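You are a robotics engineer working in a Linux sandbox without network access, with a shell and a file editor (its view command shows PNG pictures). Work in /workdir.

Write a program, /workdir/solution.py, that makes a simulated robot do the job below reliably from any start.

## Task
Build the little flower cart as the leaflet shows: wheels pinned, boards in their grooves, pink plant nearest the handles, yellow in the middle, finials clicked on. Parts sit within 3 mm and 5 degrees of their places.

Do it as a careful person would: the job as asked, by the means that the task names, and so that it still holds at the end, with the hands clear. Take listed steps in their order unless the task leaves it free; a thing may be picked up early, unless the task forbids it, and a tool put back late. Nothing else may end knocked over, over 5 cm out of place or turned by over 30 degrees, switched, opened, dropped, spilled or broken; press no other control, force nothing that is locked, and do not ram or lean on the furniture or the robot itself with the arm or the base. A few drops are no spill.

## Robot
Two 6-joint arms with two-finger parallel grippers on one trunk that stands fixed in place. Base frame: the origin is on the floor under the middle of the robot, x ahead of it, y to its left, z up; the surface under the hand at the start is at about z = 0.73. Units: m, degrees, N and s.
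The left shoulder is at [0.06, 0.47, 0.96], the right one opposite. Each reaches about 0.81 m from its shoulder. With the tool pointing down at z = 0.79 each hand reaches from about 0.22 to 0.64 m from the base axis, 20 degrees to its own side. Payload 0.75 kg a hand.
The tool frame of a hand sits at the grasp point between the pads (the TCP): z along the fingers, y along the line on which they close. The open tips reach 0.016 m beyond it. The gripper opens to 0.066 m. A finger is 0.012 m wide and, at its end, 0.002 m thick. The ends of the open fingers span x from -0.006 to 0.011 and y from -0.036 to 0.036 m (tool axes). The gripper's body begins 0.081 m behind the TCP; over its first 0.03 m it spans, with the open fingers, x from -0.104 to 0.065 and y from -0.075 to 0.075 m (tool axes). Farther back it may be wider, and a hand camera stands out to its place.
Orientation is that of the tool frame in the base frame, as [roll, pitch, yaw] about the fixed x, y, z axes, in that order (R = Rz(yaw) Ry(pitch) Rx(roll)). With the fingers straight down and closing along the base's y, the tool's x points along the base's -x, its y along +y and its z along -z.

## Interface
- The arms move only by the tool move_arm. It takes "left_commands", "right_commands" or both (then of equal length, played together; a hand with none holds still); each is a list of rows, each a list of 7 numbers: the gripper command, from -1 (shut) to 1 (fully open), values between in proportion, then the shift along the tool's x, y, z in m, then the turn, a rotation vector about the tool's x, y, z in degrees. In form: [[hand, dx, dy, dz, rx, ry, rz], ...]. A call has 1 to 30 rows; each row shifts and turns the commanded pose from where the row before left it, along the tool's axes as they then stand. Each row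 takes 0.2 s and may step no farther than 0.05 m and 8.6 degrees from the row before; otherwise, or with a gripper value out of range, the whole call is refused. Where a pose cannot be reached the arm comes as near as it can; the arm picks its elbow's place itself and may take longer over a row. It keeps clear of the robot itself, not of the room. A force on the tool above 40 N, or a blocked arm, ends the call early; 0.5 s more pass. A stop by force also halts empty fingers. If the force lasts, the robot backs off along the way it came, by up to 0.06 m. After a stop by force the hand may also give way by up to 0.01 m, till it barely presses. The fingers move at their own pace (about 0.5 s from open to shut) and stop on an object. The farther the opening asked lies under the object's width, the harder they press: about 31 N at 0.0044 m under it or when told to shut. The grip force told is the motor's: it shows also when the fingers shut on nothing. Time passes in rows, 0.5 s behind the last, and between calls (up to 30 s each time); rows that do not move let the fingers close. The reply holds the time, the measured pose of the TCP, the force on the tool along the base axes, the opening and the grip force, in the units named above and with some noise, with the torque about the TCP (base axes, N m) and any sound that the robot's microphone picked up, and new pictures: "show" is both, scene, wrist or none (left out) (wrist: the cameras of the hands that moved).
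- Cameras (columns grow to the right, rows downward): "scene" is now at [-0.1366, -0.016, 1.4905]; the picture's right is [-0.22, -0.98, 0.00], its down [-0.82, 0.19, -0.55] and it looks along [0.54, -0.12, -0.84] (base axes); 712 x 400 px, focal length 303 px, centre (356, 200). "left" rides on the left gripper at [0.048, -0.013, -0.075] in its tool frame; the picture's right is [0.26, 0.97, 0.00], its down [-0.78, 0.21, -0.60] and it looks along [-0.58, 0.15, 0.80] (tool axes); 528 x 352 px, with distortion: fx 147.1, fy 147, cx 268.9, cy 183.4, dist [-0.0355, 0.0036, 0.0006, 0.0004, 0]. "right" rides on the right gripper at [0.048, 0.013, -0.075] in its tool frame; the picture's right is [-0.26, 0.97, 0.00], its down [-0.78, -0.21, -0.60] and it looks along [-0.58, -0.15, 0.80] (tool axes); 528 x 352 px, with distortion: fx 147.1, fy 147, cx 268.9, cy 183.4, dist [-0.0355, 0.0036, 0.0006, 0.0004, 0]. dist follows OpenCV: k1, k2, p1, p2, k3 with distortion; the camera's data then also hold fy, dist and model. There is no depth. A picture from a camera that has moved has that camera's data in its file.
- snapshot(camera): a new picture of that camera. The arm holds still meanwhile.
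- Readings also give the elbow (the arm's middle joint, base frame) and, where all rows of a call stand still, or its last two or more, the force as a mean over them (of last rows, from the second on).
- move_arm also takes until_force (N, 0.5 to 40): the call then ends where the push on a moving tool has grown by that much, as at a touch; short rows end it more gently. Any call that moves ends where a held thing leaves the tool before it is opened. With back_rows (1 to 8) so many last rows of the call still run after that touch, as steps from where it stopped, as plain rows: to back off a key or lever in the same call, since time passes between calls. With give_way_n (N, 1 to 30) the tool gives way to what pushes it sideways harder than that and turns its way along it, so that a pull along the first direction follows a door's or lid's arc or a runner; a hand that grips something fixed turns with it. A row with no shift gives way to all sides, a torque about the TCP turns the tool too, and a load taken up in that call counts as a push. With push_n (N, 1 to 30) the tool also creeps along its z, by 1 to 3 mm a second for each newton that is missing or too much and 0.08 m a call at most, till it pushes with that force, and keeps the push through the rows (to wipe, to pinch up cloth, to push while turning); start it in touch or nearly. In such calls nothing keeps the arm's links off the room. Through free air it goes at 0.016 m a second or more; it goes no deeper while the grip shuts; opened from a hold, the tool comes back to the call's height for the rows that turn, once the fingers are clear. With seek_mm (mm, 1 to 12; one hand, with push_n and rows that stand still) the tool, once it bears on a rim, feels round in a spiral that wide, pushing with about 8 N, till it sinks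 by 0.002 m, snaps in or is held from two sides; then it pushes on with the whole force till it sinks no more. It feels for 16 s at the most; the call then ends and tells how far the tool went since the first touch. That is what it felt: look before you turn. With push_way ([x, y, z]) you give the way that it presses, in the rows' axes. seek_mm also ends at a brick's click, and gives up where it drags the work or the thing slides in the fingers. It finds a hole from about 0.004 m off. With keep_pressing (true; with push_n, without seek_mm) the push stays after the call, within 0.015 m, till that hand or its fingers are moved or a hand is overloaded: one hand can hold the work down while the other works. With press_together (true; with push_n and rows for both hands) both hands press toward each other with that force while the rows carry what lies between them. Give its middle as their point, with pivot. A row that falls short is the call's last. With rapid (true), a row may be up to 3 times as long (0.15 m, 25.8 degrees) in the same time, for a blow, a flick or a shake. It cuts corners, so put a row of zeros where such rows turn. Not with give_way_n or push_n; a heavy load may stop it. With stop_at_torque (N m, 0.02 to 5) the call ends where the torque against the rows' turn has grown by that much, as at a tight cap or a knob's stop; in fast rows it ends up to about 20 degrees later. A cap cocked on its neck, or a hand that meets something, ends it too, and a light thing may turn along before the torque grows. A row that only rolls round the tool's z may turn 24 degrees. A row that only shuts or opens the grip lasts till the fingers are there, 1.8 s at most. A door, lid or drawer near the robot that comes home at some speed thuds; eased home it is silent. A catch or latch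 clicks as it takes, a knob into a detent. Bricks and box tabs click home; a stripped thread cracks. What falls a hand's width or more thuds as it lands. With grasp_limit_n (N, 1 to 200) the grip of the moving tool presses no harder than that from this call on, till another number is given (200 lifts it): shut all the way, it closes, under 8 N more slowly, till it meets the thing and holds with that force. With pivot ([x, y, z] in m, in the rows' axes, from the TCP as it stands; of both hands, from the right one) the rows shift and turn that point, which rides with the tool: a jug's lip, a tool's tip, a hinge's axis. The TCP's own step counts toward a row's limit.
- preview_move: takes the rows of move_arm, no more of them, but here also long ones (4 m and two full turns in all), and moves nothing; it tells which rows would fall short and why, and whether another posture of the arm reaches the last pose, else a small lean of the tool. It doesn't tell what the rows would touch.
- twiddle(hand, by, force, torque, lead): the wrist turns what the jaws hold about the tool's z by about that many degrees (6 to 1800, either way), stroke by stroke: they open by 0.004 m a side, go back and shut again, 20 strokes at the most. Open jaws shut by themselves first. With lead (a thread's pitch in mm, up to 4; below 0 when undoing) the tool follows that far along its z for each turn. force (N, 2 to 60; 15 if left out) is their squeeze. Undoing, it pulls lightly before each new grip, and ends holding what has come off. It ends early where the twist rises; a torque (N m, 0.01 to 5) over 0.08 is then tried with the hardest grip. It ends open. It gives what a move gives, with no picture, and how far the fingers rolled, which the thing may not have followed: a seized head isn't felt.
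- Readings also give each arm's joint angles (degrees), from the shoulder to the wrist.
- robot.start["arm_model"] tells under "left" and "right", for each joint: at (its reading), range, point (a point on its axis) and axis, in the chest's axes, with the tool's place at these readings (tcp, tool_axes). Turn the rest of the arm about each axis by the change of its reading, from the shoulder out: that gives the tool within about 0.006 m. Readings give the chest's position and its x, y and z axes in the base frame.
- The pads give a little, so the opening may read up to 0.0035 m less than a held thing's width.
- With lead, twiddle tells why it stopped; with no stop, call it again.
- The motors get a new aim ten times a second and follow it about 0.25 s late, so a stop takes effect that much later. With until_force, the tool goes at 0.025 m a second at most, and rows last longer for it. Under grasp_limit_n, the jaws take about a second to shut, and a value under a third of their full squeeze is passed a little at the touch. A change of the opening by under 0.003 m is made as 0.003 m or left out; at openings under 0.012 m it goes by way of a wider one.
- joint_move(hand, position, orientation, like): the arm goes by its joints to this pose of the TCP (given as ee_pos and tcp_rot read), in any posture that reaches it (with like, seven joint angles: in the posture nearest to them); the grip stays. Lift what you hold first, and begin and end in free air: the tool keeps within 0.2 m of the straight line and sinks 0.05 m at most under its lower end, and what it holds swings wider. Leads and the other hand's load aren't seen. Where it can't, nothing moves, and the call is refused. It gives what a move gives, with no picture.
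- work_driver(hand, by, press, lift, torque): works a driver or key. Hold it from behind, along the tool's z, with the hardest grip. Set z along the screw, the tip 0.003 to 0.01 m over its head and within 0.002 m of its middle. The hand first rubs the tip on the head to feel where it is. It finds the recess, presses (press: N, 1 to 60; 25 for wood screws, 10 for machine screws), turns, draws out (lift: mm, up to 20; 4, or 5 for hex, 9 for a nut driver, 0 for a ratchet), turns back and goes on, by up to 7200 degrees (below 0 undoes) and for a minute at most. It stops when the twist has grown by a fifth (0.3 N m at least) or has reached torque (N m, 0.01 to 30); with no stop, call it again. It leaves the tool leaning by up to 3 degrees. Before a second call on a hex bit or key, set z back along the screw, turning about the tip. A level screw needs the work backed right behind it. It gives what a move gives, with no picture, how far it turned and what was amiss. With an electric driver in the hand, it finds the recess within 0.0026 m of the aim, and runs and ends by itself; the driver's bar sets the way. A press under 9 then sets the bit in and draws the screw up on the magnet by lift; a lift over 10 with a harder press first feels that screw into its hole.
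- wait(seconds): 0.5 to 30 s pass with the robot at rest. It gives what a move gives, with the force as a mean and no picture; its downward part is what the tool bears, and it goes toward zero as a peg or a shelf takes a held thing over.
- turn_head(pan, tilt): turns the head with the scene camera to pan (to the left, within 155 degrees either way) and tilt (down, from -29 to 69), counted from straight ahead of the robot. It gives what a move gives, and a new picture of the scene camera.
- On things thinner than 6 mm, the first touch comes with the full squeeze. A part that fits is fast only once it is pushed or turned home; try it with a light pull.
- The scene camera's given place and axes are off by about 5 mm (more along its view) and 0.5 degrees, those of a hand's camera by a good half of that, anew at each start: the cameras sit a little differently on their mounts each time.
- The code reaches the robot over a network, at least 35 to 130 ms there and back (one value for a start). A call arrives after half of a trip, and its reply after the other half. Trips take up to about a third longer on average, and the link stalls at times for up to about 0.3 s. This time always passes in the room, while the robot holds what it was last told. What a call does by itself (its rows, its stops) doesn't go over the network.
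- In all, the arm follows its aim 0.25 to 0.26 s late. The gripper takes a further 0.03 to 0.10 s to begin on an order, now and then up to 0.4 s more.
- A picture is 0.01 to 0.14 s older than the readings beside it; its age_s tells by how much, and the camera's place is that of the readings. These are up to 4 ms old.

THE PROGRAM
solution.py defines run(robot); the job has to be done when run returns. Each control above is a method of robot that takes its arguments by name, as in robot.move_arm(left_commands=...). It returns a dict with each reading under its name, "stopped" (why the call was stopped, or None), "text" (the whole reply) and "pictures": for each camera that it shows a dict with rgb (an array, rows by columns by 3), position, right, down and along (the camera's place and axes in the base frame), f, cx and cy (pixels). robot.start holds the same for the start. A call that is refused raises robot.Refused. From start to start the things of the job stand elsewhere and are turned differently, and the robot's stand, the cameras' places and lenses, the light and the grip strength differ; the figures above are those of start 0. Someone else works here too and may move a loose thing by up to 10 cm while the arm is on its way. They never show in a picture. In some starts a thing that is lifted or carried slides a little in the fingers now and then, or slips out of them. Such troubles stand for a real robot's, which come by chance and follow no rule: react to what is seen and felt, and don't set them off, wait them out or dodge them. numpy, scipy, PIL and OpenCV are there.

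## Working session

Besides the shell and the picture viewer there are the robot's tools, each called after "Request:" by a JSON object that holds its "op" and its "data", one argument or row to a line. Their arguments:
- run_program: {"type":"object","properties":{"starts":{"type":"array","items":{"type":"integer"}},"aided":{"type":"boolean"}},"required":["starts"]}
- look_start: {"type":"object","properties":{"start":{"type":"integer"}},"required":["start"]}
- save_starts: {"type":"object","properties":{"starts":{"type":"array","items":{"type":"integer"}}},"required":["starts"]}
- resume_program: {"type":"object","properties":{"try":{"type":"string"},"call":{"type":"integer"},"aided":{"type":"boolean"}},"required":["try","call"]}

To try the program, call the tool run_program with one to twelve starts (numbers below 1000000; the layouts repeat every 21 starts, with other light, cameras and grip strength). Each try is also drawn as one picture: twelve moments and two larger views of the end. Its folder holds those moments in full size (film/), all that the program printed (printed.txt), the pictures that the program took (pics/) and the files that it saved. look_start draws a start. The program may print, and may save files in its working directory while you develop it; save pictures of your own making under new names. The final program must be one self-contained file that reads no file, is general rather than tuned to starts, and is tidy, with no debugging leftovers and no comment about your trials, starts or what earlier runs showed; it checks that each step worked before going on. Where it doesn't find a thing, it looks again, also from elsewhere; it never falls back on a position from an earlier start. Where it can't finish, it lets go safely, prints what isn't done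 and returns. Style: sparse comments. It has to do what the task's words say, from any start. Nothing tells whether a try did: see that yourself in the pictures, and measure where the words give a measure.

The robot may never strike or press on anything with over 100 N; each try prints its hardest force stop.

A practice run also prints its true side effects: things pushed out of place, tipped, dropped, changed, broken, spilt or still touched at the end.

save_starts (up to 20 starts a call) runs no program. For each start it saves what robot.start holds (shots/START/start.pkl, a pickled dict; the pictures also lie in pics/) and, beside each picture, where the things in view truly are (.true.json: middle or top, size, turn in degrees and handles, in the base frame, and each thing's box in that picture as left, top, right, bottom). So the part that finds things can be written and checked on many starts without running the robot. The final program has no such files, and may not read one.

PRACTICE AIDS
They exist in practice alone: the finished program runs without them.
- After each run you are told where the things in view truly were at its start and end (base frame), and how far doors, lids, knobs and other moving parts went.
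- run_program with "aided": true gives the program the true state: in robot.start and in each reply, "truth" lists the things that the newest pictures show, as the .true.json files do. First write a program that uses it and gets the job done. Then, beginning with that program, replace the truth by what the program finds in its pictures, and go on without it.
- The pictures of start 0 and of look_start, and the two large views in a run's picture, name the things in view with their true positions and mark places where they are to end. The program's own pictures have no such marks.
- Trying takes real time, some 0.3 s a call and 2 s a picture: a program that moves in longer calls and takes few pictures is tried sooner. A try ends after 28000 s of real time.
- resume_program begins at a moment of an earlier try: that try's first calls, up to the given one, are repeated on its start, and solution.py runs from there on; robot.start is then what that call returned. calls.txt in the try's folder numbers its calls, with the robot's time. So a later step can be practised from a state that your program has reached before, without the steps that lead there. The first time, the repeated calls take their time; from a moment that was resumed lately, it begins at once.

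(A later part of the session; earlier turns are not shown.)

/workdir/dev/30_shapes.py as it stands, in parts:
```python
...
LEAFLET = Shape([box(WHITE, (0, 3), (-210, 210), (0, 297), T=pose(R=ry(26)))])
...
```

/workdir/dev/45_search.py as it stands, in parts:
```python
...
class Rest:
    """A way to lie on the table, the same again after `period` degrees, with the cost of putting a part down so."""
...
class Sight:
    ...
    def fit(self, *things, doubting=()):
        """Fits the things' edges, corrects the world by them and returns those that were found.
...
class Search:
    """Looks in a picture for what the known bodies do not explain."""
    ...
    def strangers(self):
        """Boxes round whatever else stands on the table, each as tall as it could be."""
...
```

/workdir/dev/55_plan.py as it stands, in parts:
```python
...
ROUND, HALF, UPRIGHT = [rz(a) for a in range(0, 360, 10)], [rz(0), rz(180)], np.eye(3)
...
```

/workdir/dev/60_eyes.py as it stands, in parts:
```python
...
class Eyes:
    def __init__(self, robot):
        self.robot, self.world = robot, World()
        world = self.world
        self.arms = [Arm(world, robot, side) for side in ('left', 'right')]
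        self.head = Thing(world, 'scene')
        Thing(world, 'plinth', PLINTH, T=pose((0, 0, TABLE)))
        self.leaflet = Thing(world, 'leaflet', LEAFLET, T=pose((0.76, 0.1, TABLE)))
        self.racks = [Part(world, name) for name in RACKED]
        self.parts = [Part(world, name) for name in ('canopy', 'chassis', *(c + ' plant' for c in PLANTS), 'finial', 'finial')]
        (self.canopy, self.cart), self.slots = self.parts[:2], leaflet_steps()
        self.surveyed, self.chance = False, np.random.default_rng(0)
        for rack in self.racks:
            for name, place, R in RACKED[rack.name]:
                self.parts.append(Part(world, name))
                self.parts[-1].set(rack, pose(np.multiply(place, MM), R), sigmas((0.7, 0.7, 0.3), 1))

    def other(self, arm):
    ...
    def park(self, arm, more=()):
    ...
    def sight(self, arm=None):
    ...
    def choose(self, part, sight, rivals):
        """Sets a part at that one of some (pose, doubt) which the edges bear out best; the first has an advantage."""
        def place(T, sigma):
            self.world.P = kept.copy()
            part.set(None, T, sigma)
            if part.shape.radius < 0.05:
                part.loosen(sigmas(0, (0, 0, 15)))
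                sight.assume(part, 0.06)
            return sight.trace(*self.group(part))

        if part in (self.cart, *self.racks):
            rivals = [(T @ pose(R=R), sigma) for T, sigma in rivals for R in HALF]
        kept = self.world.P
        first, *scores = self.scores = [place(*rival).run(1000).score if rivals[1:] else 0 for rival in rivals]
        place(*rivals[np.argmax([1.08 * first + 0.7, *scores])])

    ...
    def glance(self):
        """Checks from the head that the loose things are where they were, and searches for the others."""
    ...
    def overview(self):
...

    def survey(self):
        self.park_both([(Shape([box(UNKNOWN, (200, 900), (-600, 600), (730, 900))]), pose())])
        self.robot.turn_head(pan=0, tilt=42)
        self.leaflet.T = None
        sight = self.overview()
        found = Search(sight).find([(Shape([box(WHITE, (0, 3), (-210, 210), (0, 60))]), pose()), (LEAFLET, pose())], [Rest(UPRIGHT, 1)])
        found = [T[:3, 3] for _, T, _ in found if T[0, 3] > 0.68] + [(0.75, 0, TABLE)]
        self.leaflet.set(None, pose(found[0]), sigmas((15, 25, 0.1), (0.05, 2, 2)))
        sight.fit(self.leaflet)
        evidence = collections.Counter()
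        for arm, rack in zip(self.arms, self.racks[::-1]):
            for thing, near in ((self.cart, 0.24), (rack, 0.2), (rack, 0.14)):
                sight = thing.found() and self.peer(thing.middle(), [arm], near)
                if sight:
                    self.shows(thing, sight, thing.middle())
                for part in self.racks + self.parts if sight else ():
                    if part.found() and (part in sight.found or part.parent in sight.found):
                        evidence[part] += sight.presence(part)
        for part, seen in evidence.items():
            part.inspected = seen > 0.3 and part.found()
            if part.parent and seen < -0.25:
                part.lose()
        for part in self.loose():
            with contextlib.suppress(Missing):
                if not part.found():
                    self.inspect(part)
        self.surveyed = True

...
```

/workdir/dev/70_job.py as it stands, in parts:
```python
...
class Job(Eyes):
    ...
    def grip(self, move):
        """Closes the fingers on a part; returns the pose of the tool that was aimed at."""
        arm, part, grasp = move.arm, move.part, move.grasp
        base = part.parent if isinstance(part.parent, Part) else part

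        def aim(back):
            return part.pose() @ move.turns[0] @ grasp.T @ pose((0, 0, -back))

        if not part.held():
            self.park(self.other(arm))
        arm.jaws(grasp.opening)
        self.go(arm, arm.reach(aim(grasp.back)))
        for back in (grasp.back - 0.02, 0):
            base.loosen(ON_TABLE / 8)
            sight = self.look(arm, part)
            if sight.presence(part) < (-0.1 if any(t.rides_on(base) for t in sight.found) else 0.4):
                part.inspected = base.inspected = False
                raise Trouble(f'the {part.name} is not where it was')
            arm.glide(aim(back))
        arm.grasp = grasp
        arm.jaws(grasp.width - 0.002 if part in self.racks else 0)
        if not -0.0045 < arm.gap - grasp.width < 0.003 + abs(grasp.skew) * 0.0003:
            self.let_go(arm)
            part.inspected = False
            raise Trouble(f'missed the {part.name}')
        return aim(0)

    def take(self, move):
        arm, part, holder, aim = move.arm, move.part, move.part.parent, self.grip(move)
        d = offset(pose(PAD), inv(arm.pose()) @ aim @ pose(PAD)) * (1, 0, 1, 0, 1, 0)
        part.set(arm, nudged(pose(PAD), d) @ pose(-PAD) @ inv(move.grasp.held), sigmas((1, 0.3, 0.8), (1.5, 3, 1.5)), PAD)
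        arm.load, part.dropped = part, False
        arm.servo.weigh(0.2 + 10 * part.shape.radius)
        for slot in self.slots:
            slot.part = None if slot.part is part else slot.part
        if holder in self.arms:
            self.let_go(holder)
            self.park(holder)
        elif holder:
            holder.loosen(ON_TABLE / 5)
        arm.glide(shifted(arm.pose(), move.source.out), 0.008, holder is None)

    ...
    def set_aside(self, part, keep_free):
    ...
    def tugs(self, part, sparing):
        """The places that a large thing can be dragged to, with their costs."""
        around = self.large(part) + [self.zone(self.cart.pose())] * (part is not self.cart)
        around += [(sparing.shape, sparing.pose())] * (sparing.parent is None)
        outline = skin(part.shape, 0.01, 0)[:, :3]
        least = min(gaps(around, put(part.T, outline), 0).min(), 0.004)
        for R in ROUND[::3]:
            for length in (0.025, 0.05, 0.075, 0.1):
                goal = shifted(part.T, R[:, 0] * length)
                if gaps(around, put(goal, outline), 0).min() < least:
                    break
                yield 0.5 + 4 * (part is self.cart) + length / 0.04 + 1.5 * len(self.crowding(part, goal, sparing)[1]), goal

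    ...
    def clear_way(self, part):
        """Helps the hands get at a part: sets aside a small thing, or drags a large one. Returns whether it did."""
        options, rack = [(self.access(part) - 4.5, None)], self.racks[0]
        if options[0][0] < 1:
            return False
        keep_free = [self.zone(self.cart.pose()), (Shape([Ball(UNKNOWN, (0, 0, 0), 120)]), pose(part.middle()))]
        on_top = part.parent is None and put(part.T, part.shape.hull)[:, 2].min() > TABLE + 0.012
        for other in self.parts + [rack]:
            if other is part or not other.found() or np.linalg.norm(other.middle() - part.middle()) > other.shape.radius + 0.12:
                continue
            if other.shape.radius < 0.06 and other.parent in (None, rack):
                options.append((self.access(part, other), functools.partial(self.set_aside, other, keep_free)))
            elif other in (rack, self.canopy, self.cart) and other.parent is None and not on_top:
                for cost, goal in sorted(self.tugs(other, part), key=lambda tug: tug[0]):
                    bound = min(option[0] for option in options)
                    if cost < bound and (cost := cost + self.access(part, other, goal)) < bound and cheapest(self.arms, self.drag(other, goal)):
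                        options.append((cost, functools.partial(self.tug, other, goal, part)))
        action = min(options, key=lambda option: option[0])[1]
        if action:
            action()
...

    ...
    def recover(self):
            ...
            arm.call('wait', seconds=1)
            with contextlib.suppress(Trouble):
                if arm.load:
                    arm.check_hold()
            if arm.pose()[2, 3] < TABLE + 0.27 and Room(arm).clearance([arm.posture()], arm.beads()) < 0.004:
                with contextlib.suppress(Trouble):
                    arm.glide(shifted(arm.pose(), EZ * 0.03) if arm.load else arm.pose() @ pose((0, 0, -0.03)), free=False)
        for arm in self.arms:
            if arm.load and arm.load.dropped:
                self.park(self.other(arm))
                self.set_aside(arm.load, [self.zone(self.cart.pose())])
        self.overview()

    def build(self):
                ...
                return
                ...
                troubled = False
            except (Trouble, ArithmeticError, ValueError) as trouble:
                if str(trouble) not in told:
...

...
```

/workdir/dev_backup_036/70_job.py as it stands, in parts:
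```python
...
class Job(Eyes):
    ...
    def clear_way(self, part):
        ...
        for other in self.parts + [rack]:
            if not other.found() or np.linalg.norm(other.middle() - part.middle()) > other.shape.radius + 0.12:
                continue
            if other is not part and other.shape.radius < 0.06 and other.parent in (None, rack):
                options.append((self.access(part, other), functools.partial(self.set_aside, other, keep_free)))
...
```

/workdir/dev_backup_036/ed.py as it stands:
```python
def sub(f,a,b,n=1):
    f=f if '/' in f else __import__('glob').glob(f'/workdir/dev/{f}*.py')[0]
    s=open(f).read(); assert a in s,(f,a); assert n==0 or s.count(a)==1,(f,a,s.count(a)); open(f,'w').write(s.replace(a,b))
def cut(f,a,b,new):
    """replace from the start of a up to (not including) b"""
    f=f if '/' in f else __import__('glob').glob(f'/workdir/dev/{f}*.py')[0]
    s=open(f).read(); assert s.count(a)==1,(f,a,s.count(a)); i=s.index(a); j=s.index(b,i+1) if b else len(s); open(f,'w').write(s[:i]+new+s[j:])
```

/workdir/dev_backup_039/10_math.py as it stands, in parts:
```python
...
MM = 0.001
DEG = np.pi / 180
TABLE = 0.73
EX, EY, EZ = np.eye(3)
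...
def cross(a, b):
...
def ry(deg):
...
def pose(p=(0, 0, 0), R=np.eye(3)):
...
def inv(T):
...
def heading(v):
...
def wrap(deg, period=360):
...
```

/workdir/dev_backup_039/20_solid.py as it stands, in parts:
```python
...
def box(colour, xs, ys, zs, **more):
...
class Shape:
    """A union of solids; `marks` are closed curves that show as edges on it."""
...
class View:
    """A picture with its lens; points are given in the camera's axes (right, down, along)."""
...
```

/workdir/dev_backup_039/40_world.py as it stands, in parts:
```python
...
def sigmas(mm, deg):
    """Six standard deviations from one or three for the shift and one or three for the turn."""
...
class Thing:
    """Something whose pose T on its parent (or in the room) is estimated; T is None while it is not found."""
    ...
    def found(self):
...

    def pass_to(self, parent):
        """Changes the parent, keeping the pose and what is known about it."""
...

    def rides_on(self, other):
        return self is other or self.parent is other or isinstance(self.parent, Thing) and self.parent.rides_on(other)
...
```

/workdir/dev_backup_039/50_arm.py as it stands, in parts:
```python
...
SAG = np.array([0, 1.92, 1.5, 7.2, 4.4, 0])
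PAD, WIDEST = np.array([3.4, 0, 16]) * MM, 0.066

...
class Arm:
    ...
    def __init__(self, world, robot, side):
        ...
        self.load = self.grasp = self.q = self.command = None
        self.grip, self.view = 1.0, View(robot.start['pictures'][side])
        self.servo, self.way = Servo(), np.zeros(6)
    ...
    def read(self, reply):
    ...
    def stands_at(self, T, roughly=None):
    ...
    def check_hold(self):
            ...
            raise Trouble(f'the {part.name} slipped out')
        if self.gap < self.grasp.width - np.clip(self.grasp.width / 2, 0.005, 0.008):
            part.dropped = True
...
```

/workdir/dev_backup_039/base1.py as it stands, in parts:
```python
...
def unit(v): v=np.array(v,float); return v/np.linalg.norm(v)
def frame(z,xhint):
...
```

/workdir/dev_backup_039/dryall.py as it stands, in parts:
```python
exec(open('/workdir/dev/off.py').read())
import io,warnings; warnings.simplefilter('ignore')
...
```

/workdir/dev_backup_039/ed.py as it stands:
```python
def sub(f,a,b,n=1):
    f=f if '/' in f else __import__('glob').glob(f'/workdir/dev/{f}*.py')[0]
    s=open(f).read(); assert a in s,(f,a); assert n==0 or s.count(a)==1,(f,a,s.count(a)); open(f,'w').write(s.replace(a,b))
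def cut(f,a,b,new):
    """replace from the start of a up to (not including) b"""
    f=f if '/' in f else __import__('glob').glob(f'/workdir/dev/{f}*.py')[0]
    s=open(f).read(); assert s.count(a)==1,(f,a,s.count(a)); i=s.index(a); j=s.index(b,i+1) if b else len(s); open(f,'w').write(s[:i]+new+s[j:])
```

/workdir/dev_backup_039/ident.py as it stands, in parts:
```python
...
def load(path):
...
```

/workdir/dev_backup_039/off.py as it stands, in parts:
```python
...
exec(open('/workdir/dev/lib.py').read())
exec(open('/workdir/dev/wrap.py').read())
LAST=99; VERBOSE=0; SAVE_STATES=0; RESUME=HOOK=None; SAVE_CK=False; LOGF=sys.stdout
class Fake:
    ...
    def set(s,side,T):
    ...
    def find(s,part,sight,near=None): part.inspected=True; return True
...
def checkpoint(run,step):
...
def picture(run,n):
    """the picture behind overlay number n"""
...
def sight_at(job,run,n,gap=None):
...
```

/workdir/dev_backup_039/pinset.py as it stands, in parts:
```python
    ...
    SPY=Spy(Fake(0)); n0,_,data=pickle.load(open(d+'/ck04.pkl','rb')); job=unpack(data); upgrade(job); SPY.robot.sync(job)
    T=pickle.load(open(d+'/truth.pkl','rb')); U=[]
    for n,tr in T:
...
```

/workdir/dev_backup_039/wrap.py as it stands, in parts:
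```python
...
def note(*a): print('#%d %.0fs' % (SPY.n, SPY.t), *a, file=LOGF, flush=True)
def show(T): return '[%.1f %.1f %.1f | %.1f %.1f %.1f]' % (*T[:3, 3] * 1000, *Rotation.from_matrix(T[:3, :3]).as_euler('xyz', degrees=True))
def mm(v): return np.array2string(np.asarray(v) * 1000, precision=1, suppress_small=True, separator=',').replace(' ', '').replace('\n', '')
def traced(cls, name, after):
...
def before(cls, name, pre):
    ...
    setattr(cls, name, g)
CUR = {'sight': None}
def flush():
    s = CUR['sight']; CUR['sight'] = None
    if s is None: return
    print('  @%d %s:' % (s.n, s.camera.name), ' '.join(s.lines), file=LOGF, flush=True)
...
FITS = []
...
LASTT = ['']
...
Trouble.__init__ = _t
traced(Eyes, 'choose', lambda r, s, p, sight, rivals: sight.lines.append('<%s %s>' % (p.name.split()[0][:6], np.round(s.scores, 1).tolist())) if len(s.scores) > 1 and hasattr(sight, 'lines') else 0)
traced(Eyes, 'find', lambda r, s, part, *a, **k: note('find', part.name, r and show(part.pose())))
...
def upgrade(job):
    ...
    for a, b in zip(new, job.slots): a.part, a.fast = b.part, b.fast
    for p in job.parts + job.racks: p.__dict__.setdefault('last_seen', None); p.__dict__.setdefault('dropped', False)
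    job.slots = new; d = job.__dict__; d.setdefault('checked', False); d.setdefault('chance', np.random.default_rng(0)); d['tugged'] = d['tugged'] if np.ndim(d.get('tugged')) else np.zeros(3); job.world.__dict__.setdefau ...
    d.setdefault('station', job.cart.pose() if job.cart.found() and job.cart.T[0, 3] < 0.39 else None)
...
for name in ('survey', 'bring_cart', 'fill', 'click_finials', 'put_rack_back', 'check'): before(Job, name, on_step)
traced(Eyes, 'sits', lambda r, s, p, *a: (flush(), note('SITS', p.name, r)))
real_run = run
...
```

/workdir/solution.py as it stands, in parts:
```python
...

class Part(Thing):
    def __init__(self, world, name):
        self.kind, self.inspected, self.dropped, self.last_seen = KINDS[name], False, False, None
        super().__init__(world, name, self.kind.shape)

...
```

```bash
cd /workdir && python - <<'E'
exec(open('/workdir/dev/ed.py').read())
# canopy may be tugged itself
sub('70',"if other is part or not other.found() or","if not other.found() or")
sub('70',"            if other.shape.radius < 0.06 and other.parent in (None, rack):","            if other is not part and other.shape.radius < 0.06 and other.parent in (None, rack):")
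sub('70',"* (sparing.parent is None)","* (sparing.parent is None and sparing is not part)")
# slid threshold
sub('50',"self.gap < self.grasp.width - np.clip(self.grasp.width / 2, 0.005, 0.008):","self.gap < self.grasp.width - SQUEEZE:")
sub('50',"PAD, WIDEST = np.array([3.4, 0, 16]) * MM, 0.066","PAD, WIDEST, SQUEEZE = np.array([3.4, 0, 16]) * MM, 0.066, 0.0045")
sub('70',"if not -0.0045 < arm.gap","if not -SQUEEZE < arm.gap")
# a hold that keeps giving trouble
sub('50',"self.grip, self.view = 1.0, View(","self.grip, self.mishaps, self.view = 1.0, 0, View(")
sub('70',"arm.load, part.dropped = part, False","arm.load, arm.mishaps, part.dropped = part, 0, False")
sub('70','''            if arm.load and arm.load.dropped:
                self.park(self.other(arm))
''','''            arm.mishaps += 1
            if arm.load and (arm.load.dropped or arm.mishaps > 2):
                arm.load.dropped = True
                arm.load.set(arm, inv(arm.grasp.held), sigmas(1, 1), PAD)
                self.park(self.other(arm))
''')
cut('40',"    def pass_to(","    def rides_on(","")
sub('60',"first, *scores = self.scores = [","first, *scores = [")
sub('/workdir/dev/wrap.py',"""traced(Eyes, 'choose', lambda r, s, p, sight, rivals: sight.lines.append('<%s %s>' % (p.name.split()[0][:6], np.round(s.scores, 1).tolist())) if len(s.scores) > 1 and hasattr(sight, 'lines') else 0)""",
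"""before(Eyes, 'choose', lambda *a: FITS.clear())
traced(Eyes, 'choose', lambda r, s, p, sight, rivals: sight.lines.append('<%s %s>' % (p.name.split()[0][:6], np.round([f.score for f in FITS], 1).tolist())) if len(FITS) > 1 and hasattr(sight, 'lines') else 0)""")
sub('/workdir/dev/wrap.py',"    job.slots = new;","    for a in job.arms: a.__dict__.setdefault('mishaps', 0)\n    job.slots = new;")
E
cat > dev/leaf.py <<'E'
exec(open('/workdir/dev/off.py').read()); import io
for d in sorted(glob.glob('/workdir/runs/03[24568]_start*')):
    run=os.path.basename(d)
    try: job=checkpoint(run,0); T1=checkpoint(run,1).leaflet.T
    except Exception as e: print(run,'skip'); continue
    LOGF=io.StringIO(); n=min(int(f[-8:-4]) for f in glob.glob(d+'/o*.jpg')); v=picture(run,n); job.head.set(None,v.told,sigmas(5,0.5))
    for a in job.arms: a.stands_at(pose(a.shoulder*(1,1.17,1)+(0.24,0,0.09),ry(180)))
    job.leaflet.T=None; s=sight_at(job,run,n); job.sight=lambda arm=None: s; job.glance()
    F=Search(s).find([(Shape([box(WHITE, (0, 3), (-210, 210), (0, 60))]), pose()), (LEAFLET, pose())], [Rest(UPRIGHT, 1)])
    tr=[t for _,x in pickle.load(open(d+'/truth.pkl','rb'))[:3] for t in x if t['name']=='leaflet'] if os.path.exists(d+'/truth.pkl') else []
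    print(run,[(round(q,2),mm(T[:2,3])) for q,T,_ in F[:3]],show(T1),tr and tr[0]['centre'],flush=True)
E
OMP_NUM_THREADS=1 timeout 550 python dev/leaf.py > /tmp/leaf.txt 2>&1 & 
cd /workdir; OMP_NUM_THREADS=1 timeout 500 python dev/dryall.py 10 2>&1 | tail -5; wait; cat /tmp/leaf.txt
```

```text
10  calls 1238 cpu 5 pi:l0.5 fi:l0.1 ch:l1.1 wh:r0.2 wh:r0.9 li:r0.5 li:r3.5 ta:l0.7 si:l0.2 si:l0.2 pi:l0.5 ye:r0.3 pu:r0.3 po:r0.8 po:r0.0 TUG canopy [-50.,86.6] ca:l4.9 ca:l1.7 fi:l1.8 fi:l3.1
032_start10 [(np.float64(0.23), '[783.1,-6.9]'), (np.float64(0.18), '[765.6,-50.1]'), (np.float64(0.14), '[766.7,72.6]')] [801.0 -1.6 730.0 | -0.0 -0.3 0.9] [0.473, 0.791, 0.863]
032_start14 [(np.float64(0.23), '[721.4,-34.2]'), (np.float64(0.22), '[721.1,5.9]'), (np.float64(0.17), '[723.5,-104.1]')] [743.2 -7.7 730.0 | -0.0 -0.1 0.0] []
032_start15 [(np.float64(0.2), '[742.1,-34.]'), (np.float64(0.2), '[710.2,-36.5]'), (np.float64(0.14), '[753.4,74.9]')] [741.9 -5.2 730.0 | 0.0 -0.1 -0.5] []
032_start16 [(np.float64(0.22), '[763.4,-31.4]'), (np.float64(0.21), '[730.9,-32.5]'), (np.float64(0.13), '[748.5,97.7]')] [756.0 -11.3 730.0 | -0.0 -0.9 0.1] []
032_start17 [(np.float64(0.23), '[729.9,112.1]'), (np.float64(0.2), '[696.4,138.8]'), (np.float64(0.14), '[749.5,228.9]')] [743.9 116.7 730.0 | 0.0 0.9 0.3] [0.422, 0.791, 0.863]
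032_start19 [(np.float64(0.19), '[722.3,-22.6]'), (np.float64(0.19), '[721.3,-8.1]')] [747.3 -5.1 730.0 | 0.0 -0.3 0.7] [0.423, 0.791, 0.863]
032_start3 [(np.float64(0.23), '[746.7,-4.1]'), (np.float64(0.23), '[744.4,-4.3]'), (np.float64(0.14), '[766.1,110.6]')] [744.6 -1.0 730.0 | -0.0 -0.7 0.2] []
032_start5 [(np.float64(0.19), '[699.2,88.2]'), (np.float64(0.19), '[729.5,104.2]'), (np.float64(0.13), '[722.2,221.8]')] [749.2 98.3 730.0 | 0.0 -0.5 -0.3] []
032_start9 [(np.float64(0.22), '[705.9,80.6]'), (np.float64(0.22), '[724.7,66.1]'), (np.float64(0.14), '[773.5,220.4]')] [749.1 72.0 730.0 | -0.0 -0.0 0.9] []
034_start21 [(np.float64(0.22), '[729.7,30.1]'), (np.float64(0.18), '[731.1,-17.7]'), (np.float64(0.16), '[762.7,121.8]')] [754.7 44.9 730.0 | 0.0 -0.5 -0.6] [0.423, 0.791, 0.863]
034_start24 [(np.float64(0.25), '[727.9,-20.5]'), (np.float64(0.25), '[743.3,-21.8]'), (np.float64(0.16), '[775.8,98.6]')] [743.8 -4.2 730.0 | 0.0 -0.5 -0.7] [0.423, 0.791, 0.863]
034_start25 [(np.float64(0.19), '[725.6,-18.6]'), (np.float64(0.14), '[745.3,25.9]'), (np.float64(0.13), '[749.1,-110.9]')] [738.8 -11.7 730.0 | 0.0 0.7 0.1] [0.423, 0.791, 0.863]
034_start28 [(np.float64(0.21), '[727.2,20.]'), (np.float64(0.2), '[744.9,8.7]'), (np.float64(0.15), '[744.7,115.4]')] [751.2 33.6 730.0 | -0.0 -0.6 0.8] [0.831, 0.03, 0.863]
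034_start29 [(np.float64(0.23), '[778.5,5.2]'), (np.float64(0.22), '[759.3,-9.5]'), (np.float64(0.12), '[778.1,139.2]')] [805.6 24.2 730.0 | -0.0 -0.9 0.2] []
034_start31 [(np.float64(0.23), '[805.1,-1.7]'), (np.float64(0.21), '[817.,-35.2]'), (np.float64(0.15), '[808.2,92.9]')] [807.9 -1.0 730.0 | 0.0 -0.6 0.1] [0.473, 0.791, 0.863]
034_start32 [(np.float64(0.21), '[769.3,-9.]'), (np.float64(0.21), '[743.,-26.7]'), (np.float64(0.13), '[751.8,86.9]')] [756.8 2.7 730.0 | -0.0 0.5 -0.3] [0.422, 0.791, 0.863]
034_start35 [(np.float64(0.24), '[754.1,-24.5]'), (np.float64(0.19), '[750.3,-69.8]'), (np.float64(0.16), '[750.,64.9]')] [755.2 -10.2 730.0 | 0.0 2.1 0.2] []
034_start38 [(np.float64(0.23), '[710.,84.3]'), (np.float64(0.23), '[734.6,99.4]'), (np.float64(0.16), '[736.1,200.7]')] [756.1 111.9 730.0 | 0.0 -0.5 -0.4] [0.423, 0.791, 0.863]
034_start40 [(np.float64(0.21), '[747.,16.6]'), (np.float64(0.21), '[746.1,-32.7]'), (np.float64(0.16), '[753.7,-96.8]')] [758.2 -5.9 730.0 | 0.0 -0.8 -0.2] [0.422, 0.791, 0.863]
034_start43 [(np.float64(0.19), '[777.2,-32.9]'), (np.float64(0.18), '[727.2,-53.6]'), (np.float64(0.13), '[749.2,76.]')] [759.6 -29.7 730.0 | 0.0 -1.1 -1.3] [0.833, -0.021, 0.863]
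034_start48 [(np.float64(0.21), '[760.5,-14.]'), (np.float64(0.21), '[735.1,13.3]'), (np.float64(0.14), '[764.,-155.8]')] [757.1 -8.4 730.0 | -0.0 -0.7 1.1] [0.423, 0.791, 0.863]
035_start23 [(np.float64(0.21), '[737.8,-38.3]'), (np.float64(0.17), '[752.5,7.1]'), (np.float64(0.16), '[759.5,-111.9]')] [753.8 -26.8 730.0 | 0.0 -0.2 0.0] [0.423, 0.791, 0.863]
035_start26 [(np.float64(0.21), '[742.2,98.3]'), (np.float64(0.18), '[741.5,44.6]'), (np.float64(0.17), '[750.2,168.1]')] [751.9 98.8 730.0 | 0.0 -0.7 0.2] []
035_start30 [(np.float64(0.19), '[738.1,66.4]'), (np.float64(0.17), '[747.3,98.7]'), (np.float64(0.13), '[758.5,-21.3]')] [752.1 71.4 730.0 | -0.0 -0.8 0.6] []
035_start33 [(np.float64(0.21), '[721.8,-27.3]'), (np.float64(0.21), '[732.5,-13.6]'), (np.float64(0.17), '[740.2,-99.3]')] [741.0 -33.1 730.0 | 0.0 -0.9 -3.7] []
035_start34 [(np.float64(0.21), '[738.4,-13.2]'), (np.float64(0.21), '[758.8,5.6]'), (np.float64(0.16), '[769.4,-112.3]')] [756.9 -15.0 730.0 | 0.0 1.0 -0.1] [0.423, 0.791, 0.863]
035_start36 [(np.float64(0.22), '[744.1,-23.9]'), (np.float64(0.21), '[743.3,-57.2]'), (np.float64(0.14), '[744.5,78.1]')] [743.9 -10.0 730.0 | 0.0 -0.1 -0.5] [0.423, 0.791, 0.863]
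035_start37 [(np.float64(0.22), '[756.9,-26.5]'), (np.float64(0.21), '[725.2,-19.9]'), (np.float64(0.13), '[726.3,89.4]')] [755.0 -7.6 730.0 | -0.0 -0.9 0.5] []
035_start39 [(np.float64(0.22), '[771.5,-29.7]'), (np.float64(0.21), '[741.4,-66.8]'), (np.float64(0.14), '[733.,74.1]')] [770.5 -32.3 730.0 | -0.0 1.1 -2.9] [0.423, 0.791, 0.863]
035_start42 [(np.float64(0.2), '[737.4,24.2]'), (np.float64(0.19), '[740.4,10.7]'), (np.float64(0.12), '[754.9,130.7]')] [756.2 40.5 730.0 | 0.0 -0.4 -0.6] [0.423, 0.791, 0.863]
035_start45 [(np.float64(0.25), '[748.9,-6.6]'), (np.float64(0.24), '[755.1,-25.3]'), (np.float64(0.15), '[752.4,120.8]')] [750.1 -0.9 730.0 | 0.0 -0.6 -0.4] []
035_start50 [(np.float64(0.22), '[773.,6.3]'), (np.float64(0.21), '[761.,30.7]'), (np.float64(0.15), '[788.3,139.9]')] [802.1 30.6 730.0 | -0.0 -0.7 0.3] []
035_start69 [(np.float64(0.2), '[768.5,-21.3]'), (np.float64(0.19), '[773.8,-55.8]'), (np.float64(0.11), '[718.8,76.4]')] [765.3 -8.3 730.0 | -0.0 -0.9 0.5] [0.423, 0.791, 0.863]
036_start0 [(np.float64(0.22), '[754.1,8.1]'), (np.float64(0.19), '[780.,-2.5]'), (np.float64(0.16), '[762.,106.3]')] [757.5 41.5 730.0 | 0.0 -0.7 -0.3] [0.422, 0.791, 0.863]
036_start11 [(np.float64(0.22), '[724.2,-19.9]'), (np.float64(0.22), '[725.5,-34.1]'), (np.float64(0.15), '[737.,70.]')] [744.4 -4.4 730.0 | 0.0 -0.5 -0.3] []
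036_start14 [(np.float64(0.23), '[727.1,-23.4]'), (np.float64(0.21), '[700.,-1.1]'), (np.float64(0.16), '[729.6,-119.2]')] [743.3 -8.2 730.0 | 0.0 -0.3 -0.2] []
036_start3 [(np.float64(0.23), '[748.,-1.3]'), (np.float64(0.23), '[744.1,-0.7]'), (np.float64(0.13), '[747.8,111.4]')] [747.2 2.3 730.0 | -0.0 -0.7 -0.1] []
036_start5 [(np.float64(0.2), '[720.6,74.8]'), (np.float64(0.19), '[699.2,87.4]'), (np.float64(0.13), '[722.2,220.9]')] [750.2 97.8 730.0 | 0.0 -0.7 -0.1] []
036_start8 [(np.float64(0.21), '[786.8,28.5]'), (np.float64(0.21), '[773.,33.]'), (np.float64(0.13), '[803.,166.4]')] [805.5 24.1 730.0 | 0.0 -0.7 0.1] []
038_start1 [(np.float64(0.23), '[690.7,-23.9]'), (np.float64(0.23), '[670.2,-22.1]'), (np.float64(0.15), '[693.7,84.1]')] [743.6 -9.2 730.0 | 0.0 -0.4 -0.5] [0.423, 0.791, 0.863]
038_start10 [(np.float64(0.23), '[777.2,-9.6]'), (np.float64(0.22), '[778.8,-37.3]'), (np.float64(0.15), '[791.8,92.6]')] [801.1 -3.2 730.0 | -0.0 -0.4 0.6] [0.473, 0.791, 0.863]
038_start13 [(np.float64(0.23), '[738.5,-9.6]'), (np.float64(0.18), '[736.1,-69.]'), (np.float64(0.15), '[737.,51.2]')] [743.6 -9.2 730.0 | 0.0 -0.4 -0.5] [0.423, 0.791, 0.863]
038_start16 [(np.float64(0.22), '[745.3,-36.4]'), (np.float64(0.22), '[732.1,-32.6]'), (np.float64(0.14), '[747.6,84.8]')] [754.7 -15.0 730.0 | -0.0 -0.6 0.2] []
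038_start4 [(np.float64(0.23), '[736.2,-24.3]'), (np.float64(0.22), '[719.1,-39.4]'), (np.float64(0.16), '[746.9,79.7]')] [748.7 -11.7 730.0 | -0.0 -0.0 -0.1] [0.423, 0.791, 0.863]
038_start7 [(np.float64(0.24), '[745.3,27.5]'), (np.float64(0.19), '[765.2,-39.3]'), (np.float64(0.17), '[743.6,79.7]')] [753.3 29.8 730.0 | -0.0 -1.1 0.4] [0.831, 0.03, 0.863]
```

```bash
cd /workdir && python - <<'E'
exec(open('/workdir/dev/ed.py').read())
sub('60',"Thing(world, 'leaflet', LEAFLET, T=pose((0.76, 0.1, TABLE)))","Thing(world, 'leaflet', LEAFLET)")
cut('60',"        self.leaflet.T = None\n","        evidence = collections.Counter()","""        self.find_leaflet(self.overview())
""")
sub('60',"    def survey(self):\n",'''    def find_leaflet(self, sight):
        """It leans at the far side of the table. If it is not made out, it counts among the strangers."""
        self.leaflet.T, foot = None, Shape([box(WHITE, (0, 3), (-210, 210), (0, 60))])
        for _, T, _ in Search(sight).find([(foot, pose()), (LEAFLET, pose())], STANDING_SQUARE):
            if T[0, 3] > 0.68:
                self.leaflet.set(None, T, sigmas((15, 25, 0.1), (0.05, 2, 2)))
                sight.fit(self.leaflet)
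                break

    def survey(self):
'''.replace('STANDING_SQUARE','[Rest(UPRIGHT, 1)]'))
sub('70',"except (Trouble, ArithmeticError, ValueError) as trouble:","except Exception as trouble:")
sub('70','''            with contextlib.suppress(Trouble):
                if arm.load:
                    self.set_aside(arm.load, [])
            with contextlib.suppress(Trouble):
''','''            with contextlib.suppress(Exception):
                if arm.load:
                    self.set_aside(arm.load, [])
            with contextlib.suppress(Exception):
''')
E
sed -i 's/\.dropped\b/.awry/g' dev/[0-9][0-9]_*.py dev/small3.py dev/dryho.py; sed -i "s/setdefault('dropped', False)/setdefault('awry', p.__dict__.get('dropped', False))/" dev/wrap.py; grep -n "dropped\|awry" dev/[0-9][0-9]_*.py | cut -c1-170; cat dev/dryho.py; cat dev/10_math.py
```

```text
dev/50_arm.py:265:            self.load, part.awry = None, True
dev/50_arm.py:270:            part.awry = True
dev/60_eyes.py:13:        self.kind, self.inspected, self.awry, self.last_seen = KINDS[name], False, False, None
dev/60_eyes.py:29:        elif self.awry and not self.parent:
dev/60_eyes.py:115:        What was dropped may lie on or against another thing.
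dev/60_eyes.py:119:        supports = [(p, height) for p, height in zip((*self.racks, self.cart), (0.027, 0.018, 0.06)) if part.awry and p in others]
dev/60_eyes.py:120:        rests = [rest for rest in part.kind.rests if part.awry or rest.cost < FALLEN]
dev/60_eyes.py:124:                   for p in others if p.name == part.name or not part.awry):
dev/60_eyes.py:125:                gap = gaps([(p.shape, p.pose()) for p in others], put(T, points), 0).min() if part.awry else 1
dev/60_eyes.py:299:        """Whether a part that was dropped, and may be propped up anyhow, looks right from another side too."""
dev/60_eyes.py:300:        for _ in range(3 * (part.awry and part.shape.radius > 0.03)):
dev/65_fit.py:94:        self.part.awry = True
dev/65_fit.py:147:                self.part.awry = True
dev/70_job.py:82:        arm.load, arm.mishaps, part.awry = part, 0, False
dev/70_job.py:102:        for height in (*np.arange(0.022, 0.009, -0.003)[:5 * part.awry], 0.007, 0.004, 0.0015, -0.001):
dev/70_job.py:104:            arm.glide(tool, 0.008, height > 0.005 and not part.awry)
dev/70_job.py:110:        if part.awry:
dev/70_job.py:284:            part.inspected &= not part.awry
dev/70_job.py:415:            if arm.load and (arm.load.awry or arm.mishaps > 2):
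dev/70_job.py:416:                arm.load.awry = True
"""dry test of recovery with a part lying on the table: dryho.py RUN seed names n"""
exec(open('/workdir/dev/off.py').read())
import io,warnings; warnings.simplefilter('ignore')
dry(); run=sys.argv[1]; rng=np.random.default_rng(int(sys.argv[2]))
cases={'wheel':(2,0),'wheel2':(3,0),'tail board':(6,0),'side board':(7,0),'side board2':(8,0),'pink plant':(9,1),'purple plant':(11,1),'pole':(12,1),'pole2':(13,1),'linch pin':(4,0),'finial':(15,0)}
for name in sys.argv[3].split(',') if len(sys.argv)>3 else cases:
    step,rest=cases[name]
    for k in range(int(sys.argv[4]) if len(sys.argv)>4 else 3):
        job=checkpoint(run,step); LOGF=io.StringIO(); nm=name.rstrip('2')
        slot=job.slots[step-2]; fixed=[s.part for s in job.slots if s.filled()]
        ps=[p for p in job.parts if p.name==nm and p not in fixed]; p=ps[0]; home=p.middle()[:2]
        for q in ps[1:]: job.parts.remove(q); q.parent=q.T=None
        for _ in range(500):
            xy=home+rng.random()**1.5*(job.cart.middle()[:2]-home)+rng.normal(size=2)*0.05; T=pose(np.r_[xy,0],rz(rng.uniform(0,360)))@p.kind.rests[rest].poses(p.shape,400)[0]
            T=shifted(T,np.r_[xy-put(T,p.shape.centre)[:2],0])
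            if gaps(Room(job.arms[0],[p],(),True).bodies,put(T,skin(p.shape,0.008,0)[:,:3]),0).min()>0.002: break
        p.set(None,T,ON_TABLE/10)
        for q in job.parts+job.racks: q.inspected=True
        t=time.time(); err='ok'
        try: job.fill(slot)
        except Trouble as e: err='FAILED %s'%e+(' (held)' if p.held() else '')
        takes=[re.sub(r'.*TAKE (.*) (left|right) cost (\S+) g(\d+) skew (\S+) .* tilt (\d+) (\d+)',r'\1:\2 \3 g\4 t\6/\7',l) for l in LOGF.getvalue().split('\n') if 'TAKE' in l or 'TUG' in l]
        print(name,mm(xy),'%.0f'%heading(T[:3,2] if nm=='pole' else T[:3,0]),err,'cpu %.0f'%(time.time()-t),'; '.join(takes),flush=True)
"""Builds the flower cart: wheels, linch pins, boards, poles and plants, canopy, finials.

Every part has a solid model. The models are fitted to the edges in the pictures, which
gives the parts' places and the arms' true postures; all moves are planned on these models.
"""
import collections
import contextlib
import functools
import heapq
import itertools

import cv2
import numpy as np
from scipy.spatial.transform import Rotation

MM = 0.001
DEG = np.pi / 180
TABLE = 0.73
EX, EY, EZ = np.eye(3)


def unit(v):
    v = np.asarray(v, float)
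    return v / np.maximum(np.linalg.norm(v, axis=-1, keepdims=True), 1e-12)


def cross(a, b):
    a, b = np.asarray(a), np.asarray(b)
    return np.stack([a[..., 1] * b[..., 2] - a[..., 2] * b[..., 1], a[..., 2] * b[..., 0] - a[..., 0] * b[..., 2],
                     a[..., 0] * b[..., 1] - a[..., 1] * b[..., 0]], -1)


def skew(v):
    return np.array([[0, -v[2], v[1]], [v[2], 0, -v[0]], [-v[1], v[0], 0]])


def turn(rotvec):
    angle = np.linalg.norm(rotvec)
    if angle < 1e-12:
        return np.eye(3)
    k = skew(np.asarray(rotvec) / angle)
    return np.eye(3) + np.sin(angle) * k + (1 - np.cos(angle)) * k @ k


def rotvec(R):
    return Rotation.from_matrix(R[:3, :3]).as_rotvec()


def rx(deg):
    c, s = np.cos(deg * DEG), np.sin(deg * DEG)
    return np.array([[1, 0, 0], [0, c, -s], [0, s, c]])


def ry(deg):
    c, s = np.cos(deg * DEG), np.sin(deg * DEG)
    return np.array([[c, 0, s], [0, 1, 0], [-s, 0, c]])


def rz(deg):
    c, s = np.cos(deg * DEG), np.sin(deg * DEG)
    return np.array([[c, -s, 0], [s, c, 0], [0, 0, 1]])


def pose(p=(0, 0, 0), R=np.eye(3)):
    T = np.eye(4)
    T[:3, :3], T[:3, 3] = R, p
    return T


def inv(T):
    return pose(-T[:3, :3].T @ T[:3, 3], T[:3, :3].T)


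def put(T, points):
    return np.asarray(points) @ T[:3, :3].T + T[:3, 3]


def shifted(T, by):
    return pose(T[:3, 3] + by, T[:3, :3])


def nudged(T, d):
    """T shifted by d[:3] and turned by d[3:] about its own origin, in the parent's axes."""
    return pose(T[:3, 3] + d[:3], turn(d[3:6]) @ T[:3, :3])


def offset(A, B):
    """The nudge that takes A to B."""
    return np.r_[B[:3, 3] - A[:3, 3], rotvec(B[:3, :3] @ A[:3, :3].T)]


def frame(z, x_hint=None):
    z = unit(z)
    if x_hint is None or np.linalg.norm(cross(z, x_hint)) < 1e-6:
        x_hint = EX if abs(z[0]) < 0.9 else EY
    y = unit(cross(z, x_hint))
    return np.stack([cross(y, z), y, z], 1)


def angle(a, b):
    return np.arccos(np.clip(unit(a) @ unit(b), -1, 1)) / DEG


def heading(v):
    return np.arctan2(v[1], v[0]) / DEG


def wrap(deg, period=360):
    return (deg + period / 2) % period - period / 2
```

```bash
cd /workdir && python - <<'E'
exec(open('/workdir/dev/ed.py').read())
sub('/workdir/dev/wrap.py',"traced(Eyes, 'sits',","""def guarded(name):
    f = getattr(Job, name)
    @functools.wraps(f)
    def g(*a, **k):
        try: return f(*a, **k)
        except Exception as e:
            if not isinstance(e, Trouble): flush(); note('EXC', traceback.format_exc()); LASTT[0] = repr(e)
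            raise
    setattr(Job, name, g)
for name in ('survey', 'bring_cart', 'fill', 'click_finials', 'put_rack_back', 'check', 'recover'): guarded(name)
traced(Eyes, 'sits',""")
sub('/workdir/dev/dryho.py',"'finial':(15,0)}","'finial':(15,0),'finial2':(15,2)}")
sub('60',"""class Part(Thing):
""",'''class Part(Thing):
    """A part of the kit. It is awry once it has fallen or slid, and may then lie or hang anyhow."""

''')
sub('60',"What was dropped may lie on or against another thing.","What is awry may lie on or against another thing.")
sub('60',"Whether a part that was dropped, and may be propped up anyhow, looks","Whether a part that is awry, and may be propped up anyhow, looks")
E
python dev/build.py final && python - <<'E'
import ast,re,collections
src=open('/workdir/solution.py').read(); t=ast.parse(src)
names=collections.Counter(re.findall(r'[A-Za-z_]\w*',src))
for n in ast.walk(t):
    if isinstance(n,(ast.FunctionDef,ast.ClassDef)) and names[n.name]<2: print('unused def',n.name)
    if isinstance(n,ast.Name) and isinstance(n.ctx,ast.Store) and names[n.id]<2: print('unused name',n.id)
loads=collections.Counter(n.attr for n in ast.walk(t) if isinstance(n,ast.Attribute) and isinstance(n.ctx,ast.Load))
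for a in {n.attr for n in ast.walk(t) if isinstance(n,ast.Attribute) and isinstance(n.ctx,ast.Store)}:
    if not loads[a]: print('never read',a)
nl=collections.Counter(n.id for n in ast.walk(t) if isinstance(n,ast.Name) and isinstance(n.ctx,ast.Load))
for n in t.body:
    if isinstance(n,(ast.FunctionDef,ast.ClassDef)) and not nl[n.name]: print('never called',n.name)
for f in ast.walk(t):
    if isinstance(f,ast.FunctionDef):
        used={n.id for n in ast.walk(f) if isinstance(n,ast.Name) and isinstance(n.ctx,ast.Load)}
        for a in f.args.args:
            if a.arg not in used and a.arg!='self': print('unused arg',f.name,a.arg)
        for n in ast.walk(f):
            if isinstance(n,ast.Name) and isinstance(n.ctx,ast.Store) and n.id not in used and n.id!='_': print('unused local',f.name,n.id)
print(max(map(len,src.split('\n'))), sum(len(l)>130 for l in src.split('\n')), len(src.split('\n')))
E
grep -n "frame(" solution.py | cut -c1-150; grep -n "wrap(\|angle(\|\.reply" solution.py | cut -c1-120; OMP_NUM_THREADS=1 timeout 400 python dev/dryho.py 035_start36 1 finial2 5
```

```text
never read reply
unused arg contours eye
unused arg contours step
unused arg normal r0
unused arg creases step
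unused arg normal r
unused arg check arm
unused arg check g
unused arg check turn
173 33 2586
92:def frame(z, x_hint=None):
171:        self.T, self.length = pose(a, frame(b - a)), np.linalg.norm(b - a)
228:        r, far, R = self.r, np.linalg.norm(eye - self.centre), frame(eye - self.centre)
902:        ring = middle + ROUND_ABOUT @ frame(middle)[:, :2].T * (thing.shape.radius + 0.004)
1172:        return [(LINK, pose(a, frame(b - a))) for a, b in (places[1:3], places[2:4])]
2056:            goal = mouth + np.outer(leading, frame(self.out)[:, :2] @ aside)
100:def angle(a, b):
108:def wrap(deg, period=360):
1110:        self.reply, self.gap = reply, reply[self.side + '_finger_gap']
2267:        d, turning = offset(T, station)[:3], wrap(heading(station[:3, 0]) - heading(T[:3, 0]))
finial2 [400.1,298.8] -18 ok cpu 12 finial:left 3.9 g30 t48/51; finial:left 2.2 g15 t25/56
finial2 [384.2,332.9] 147 ok cpu 11 finial:left 3.8 g30 t48/51; finial:left 2.2 g15 t25/56
finial2 [373.2,267.] -166 ok cpu 11 finial:left 3.7 g30 t48/51; finial:left 2.2 g15 t25/56
finial2 [353.5,329.5] 163 ok cpu 10 finial:left 3.6 g30 t48/51; finial:left 2.2 g15 t25/56
finial2 [349.1,371.1] 94 ok cpu 10 finial:left 3.6 g30 t48/51; finial:left 2.2 g15 t25/56
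```

```bash
cd /workdir && python - <<'E'
exec(open('/workdir/dev/ed.py').read())
cut('10',"def frame(","def heading(",'''def frame(z):
    """Some axes with this z."""
    z = unit(z)
    y = unit(cross(z, EX if abs(z[0]) < 0.9 else EY))
    return np.stack([cross(y, z), y, z], 1)


''')
cut('10',"def wrap(",None,'''def wrap(deg):
    return (deg + 180) % 360 - 180
''')
sub('50',"self.reply, self.gap = reply, reply[self.side + '_finger_gap']","self.gap = reply[self.side + '_finger_gap']")
sub('/workdir/dev/wrap.py',"CUR = {'sight': None}\n","""CUR = {'sight': None}
def angle(a, b): return np.arccos(np.clip(unit(a) @ unit(b), -1, 1)) / DEG
before(Arm, 'read', lambda a, r: setattr(a, 'reply', r))
""")
E
python dev/build.py final; awk 'length>130 {print FILENAME":"FNR": "length": "$0}' dev/[0-9][0-9]_*.py
```

```text
dev/25_edges.py:152: 134:         z = rng.normal(size=(50 + int(tries * min(1, size[0] / 8) ** 1.5), len(size))) * 1.5 * (size > min(blurs[0] / 2, size[0] / 3))
dev/30_shapes.py:69: 146: PIN = Shape([Cone(BRASS, (0, 0, -18.5), (0, 0, -15), 0.6, 2, edges=False), *lathe(BRASS, [(-15, 2), (0, 2), (0, 5.7), (14.8, 5.7), (16.5, 4.1)])])
dev/30_shapes.py:71: 133: FINIAL = Shape([Ball(RED, (0, 0, 3), 9.2), Cone(RED, (0, 0, -12), (0, 0, -2), 6.8, cuts=[Cone(DARK, (0, 0, -12), (0, 0, -2), 3.4)])])
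dev/30_shapes.py:75: 143:     box(DARK, (-75, -15), (y - 4.5, y + 4.5), (6, 27)), Cone(DARK, (15, y, 6), (15, y, 27), 2.8), Cone(DARK, (65, y, 6), (65, y, 27), 5.6))])])
dev/30_shapes.py:79: 131: PALM = Shape([*(box(BLACK, *sides, edges=False) for sides in PALM_BOXES), box(BLACK, (15, 28), (-70, 70), (-81, -73), edges=False),
dev/45_search.py:9: 148:     return 1 - np.exp(-0.5 * (((d * d).sum(-1) - 3 * light ** 2) / (0.06 + (0.15 + 0.12 * shiny) * tint) ** 2 + (light / (0.3 + 0.4 * shiny)) ** 2))
dev/45_search.py:81: 137:         fit = Fit(self.view, camera.pose(), self.world.bodies(), list(map(solids.index, things)), J @ self.world.P @ J.T + noise, riders)
dev/45_search.py:175: 143:         self.hued = np.maximum(self.odd - np.min([unlike(self.log, shade(c, 0.6 * EZ), c == BRASS) for c in colours], 0), 0).astype(np.float32)
dev/45_search.py:220: 142:                             if thing.shape.distance(put(inv(thing.pose()), self.at_height(seed, TABLE + height)[None]))[0] < shape.radius / 2]
dev/45_search.py:224: 131:                 quality, pixel, T = max((self.rate(parts, T, seed, 0.5) for T in rest.poses(shape, 15, level)), key=lambda r: r[0])
dev/55_plan.py:82: 140:         shifts = [EZ * up + inward * back for up, back in ((0.05, 0), (0.05, 0.03), (0.11, 0.03), (0.11, 0.09), (0.18, 0.08), (0.22, 0.18))]
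dev/55_plan.py:102: 136:         pairs = sorted(itertools.product(*trees), key=lambda pair: sum(map(far, pair[0] + pair[1][:0:-1], pair[0][1:] + pair[1][::-1])))
dev/55_plan.py:113: 149:             q = twig[-1] + rng.random() * (rng.normal(size=6) * (12, 12, 18, 20, 18, 30) + (0, -10, 5, 0, 0, 0) + 0.2 * (ends[1 - i % 2] - twig[-1]))
dev/55_plan.py:160: 144:     return [Grasp(pinch(point, turned @ EY, turned @ ry(tilt) @ -EZ, depth), width, spare, cost + blind * max(1 - abs(tilt - 30) / 35, 0), skew)
dev/55_plan.py:180: 139:     grasps = [g for x in (0, off_middle, -off_middle) for g in leaning((x, 0, 12), 6, 18, 4, TILTS[:7], (x * MM / shape.high[0]) ** 2 * 2)]
dev/55_plan.py:182: 173:     return Kind(shape, [Rest(rx(90), 180), Rest(UPRIGHT, 180, 15), *propped(rx, 30, 60), *propped(lambda a: ry(a) @ rx(90), 15)], grasps, HALF + [R @ rx(180) for R in HALF],
dev/55_plan.py:187: 132:     'wheel rack': Kind(WHEEL_RACK, STANDING, [g for a in (0, 180) for g in leaning((-30, 0, 22), 51, 5, 1, TILTS[:7], turned=rz(a))]
dev/55_plan.py:199: 149:                       + [g for a in (40, -40, 140, -140) for g in leaning((0, 0, 8), 18.5, 10, 2, (37, -37, 50, -50), ROUGH, turned=rx(a) @ ry(90))],
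dev/55_plan.py:205: 144:                  + [g for z in (15, 45, 120) for g in leaning((0, 0, z), 10, 10, 2, (90, 65, 115, -90, -65, -115), ROUGH)], ROUND, [(0, 0, 0)]),
dev/60_eyes.py:102: 131:         marks = [p for p in self.racks + self.parts if p.found() and p.shape.radius > 0.03 and not any(map(p.rides_on, self.arms))]
dev/60_eyes.py:217: 132:                  for cost, posture in self.views(arm, point, near, 0.3, Room(arm, alone=True), lambda ways: 6 * ways @ (EZ + side))]
dev/60_eyes.py:323: 142:         places = [(rack, pose(np.multiply(place, MM), R)) for rack in self.racks for name, place, R in RACKED[rack.name] if name == part.name]
dev/60_eyes.py:324: 140:         places += [(self.cart, slot.T) for slot in self.slots if slot.name == part.name and self.cart.found() and part.last_seen is not None
dev/60_eyes.py:328: 144:             taken = any(p.found() and p.name == part.name and np.linalg.norm((p.pose() - holder.pose() @ T)[:3, 3]) < 0.015 for p in self.parts)
dev/60_eyes.py:339: 138:         if part.found() and (part.inspected or (self.sits(part, part.parent, part.T) if part.parent else self.lies(part, part.middle()))):
dev/60_eyes.py:356: 136:             if sight and self.find(part, sight) and (self.borne_out(part, sight) if part.inspected else self.lies(part, part.middle())):
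dev/65_fit.py:40: 137:         rated = [(job.foresee(other, q, (self.base, self.part), self.doubt) / 0.0001 + cost / 6, i) for i, (cost, q) in enumerate(views)]
dev/65_fit.py:92: 134:             if ((self.shifts - mouth) @ self.out)[leading].max() < -0.002 and self.across(self.shifts - mouth)[leading].max() < 0.004:
dev/70_job.py:20: 152:             slot = min((s for s in self.slots if s.name == part.name), key=lambda s: np.linalg.norm(self.slot_site(part, s).T - part.pose(), axis=0)[3])
dev/70_job.py:33: 139:         cost = np.min([(np.linalg.norm(points[:, :2] - best, axis=1) / 0.12) ** 2 for best in ((0.33, 0.25), (0.33, -0.25), (0.22, 0))], 0)
dev/70_job.py:147: 132:                 if part.found() and part.shape.radius < 0.09 and gaps(keep_free, part.middle()[None], part.shape.radius)[0] < 0.005]
dev/70_job.py:153: 131:         for x, y, yaw in itertools.product((0.35, 0.365, 0.38), (0, -0.01, 0.01, -0.02, 0.02, -0.04), (-90, -80, -100, -70, -110)):
dev/70_job.py:279: 144:                     if cost < bound and (cost := cost + self.access(part, other, goal)) < bound and cheapest(self.arms, self.drag(other, goal)):
```

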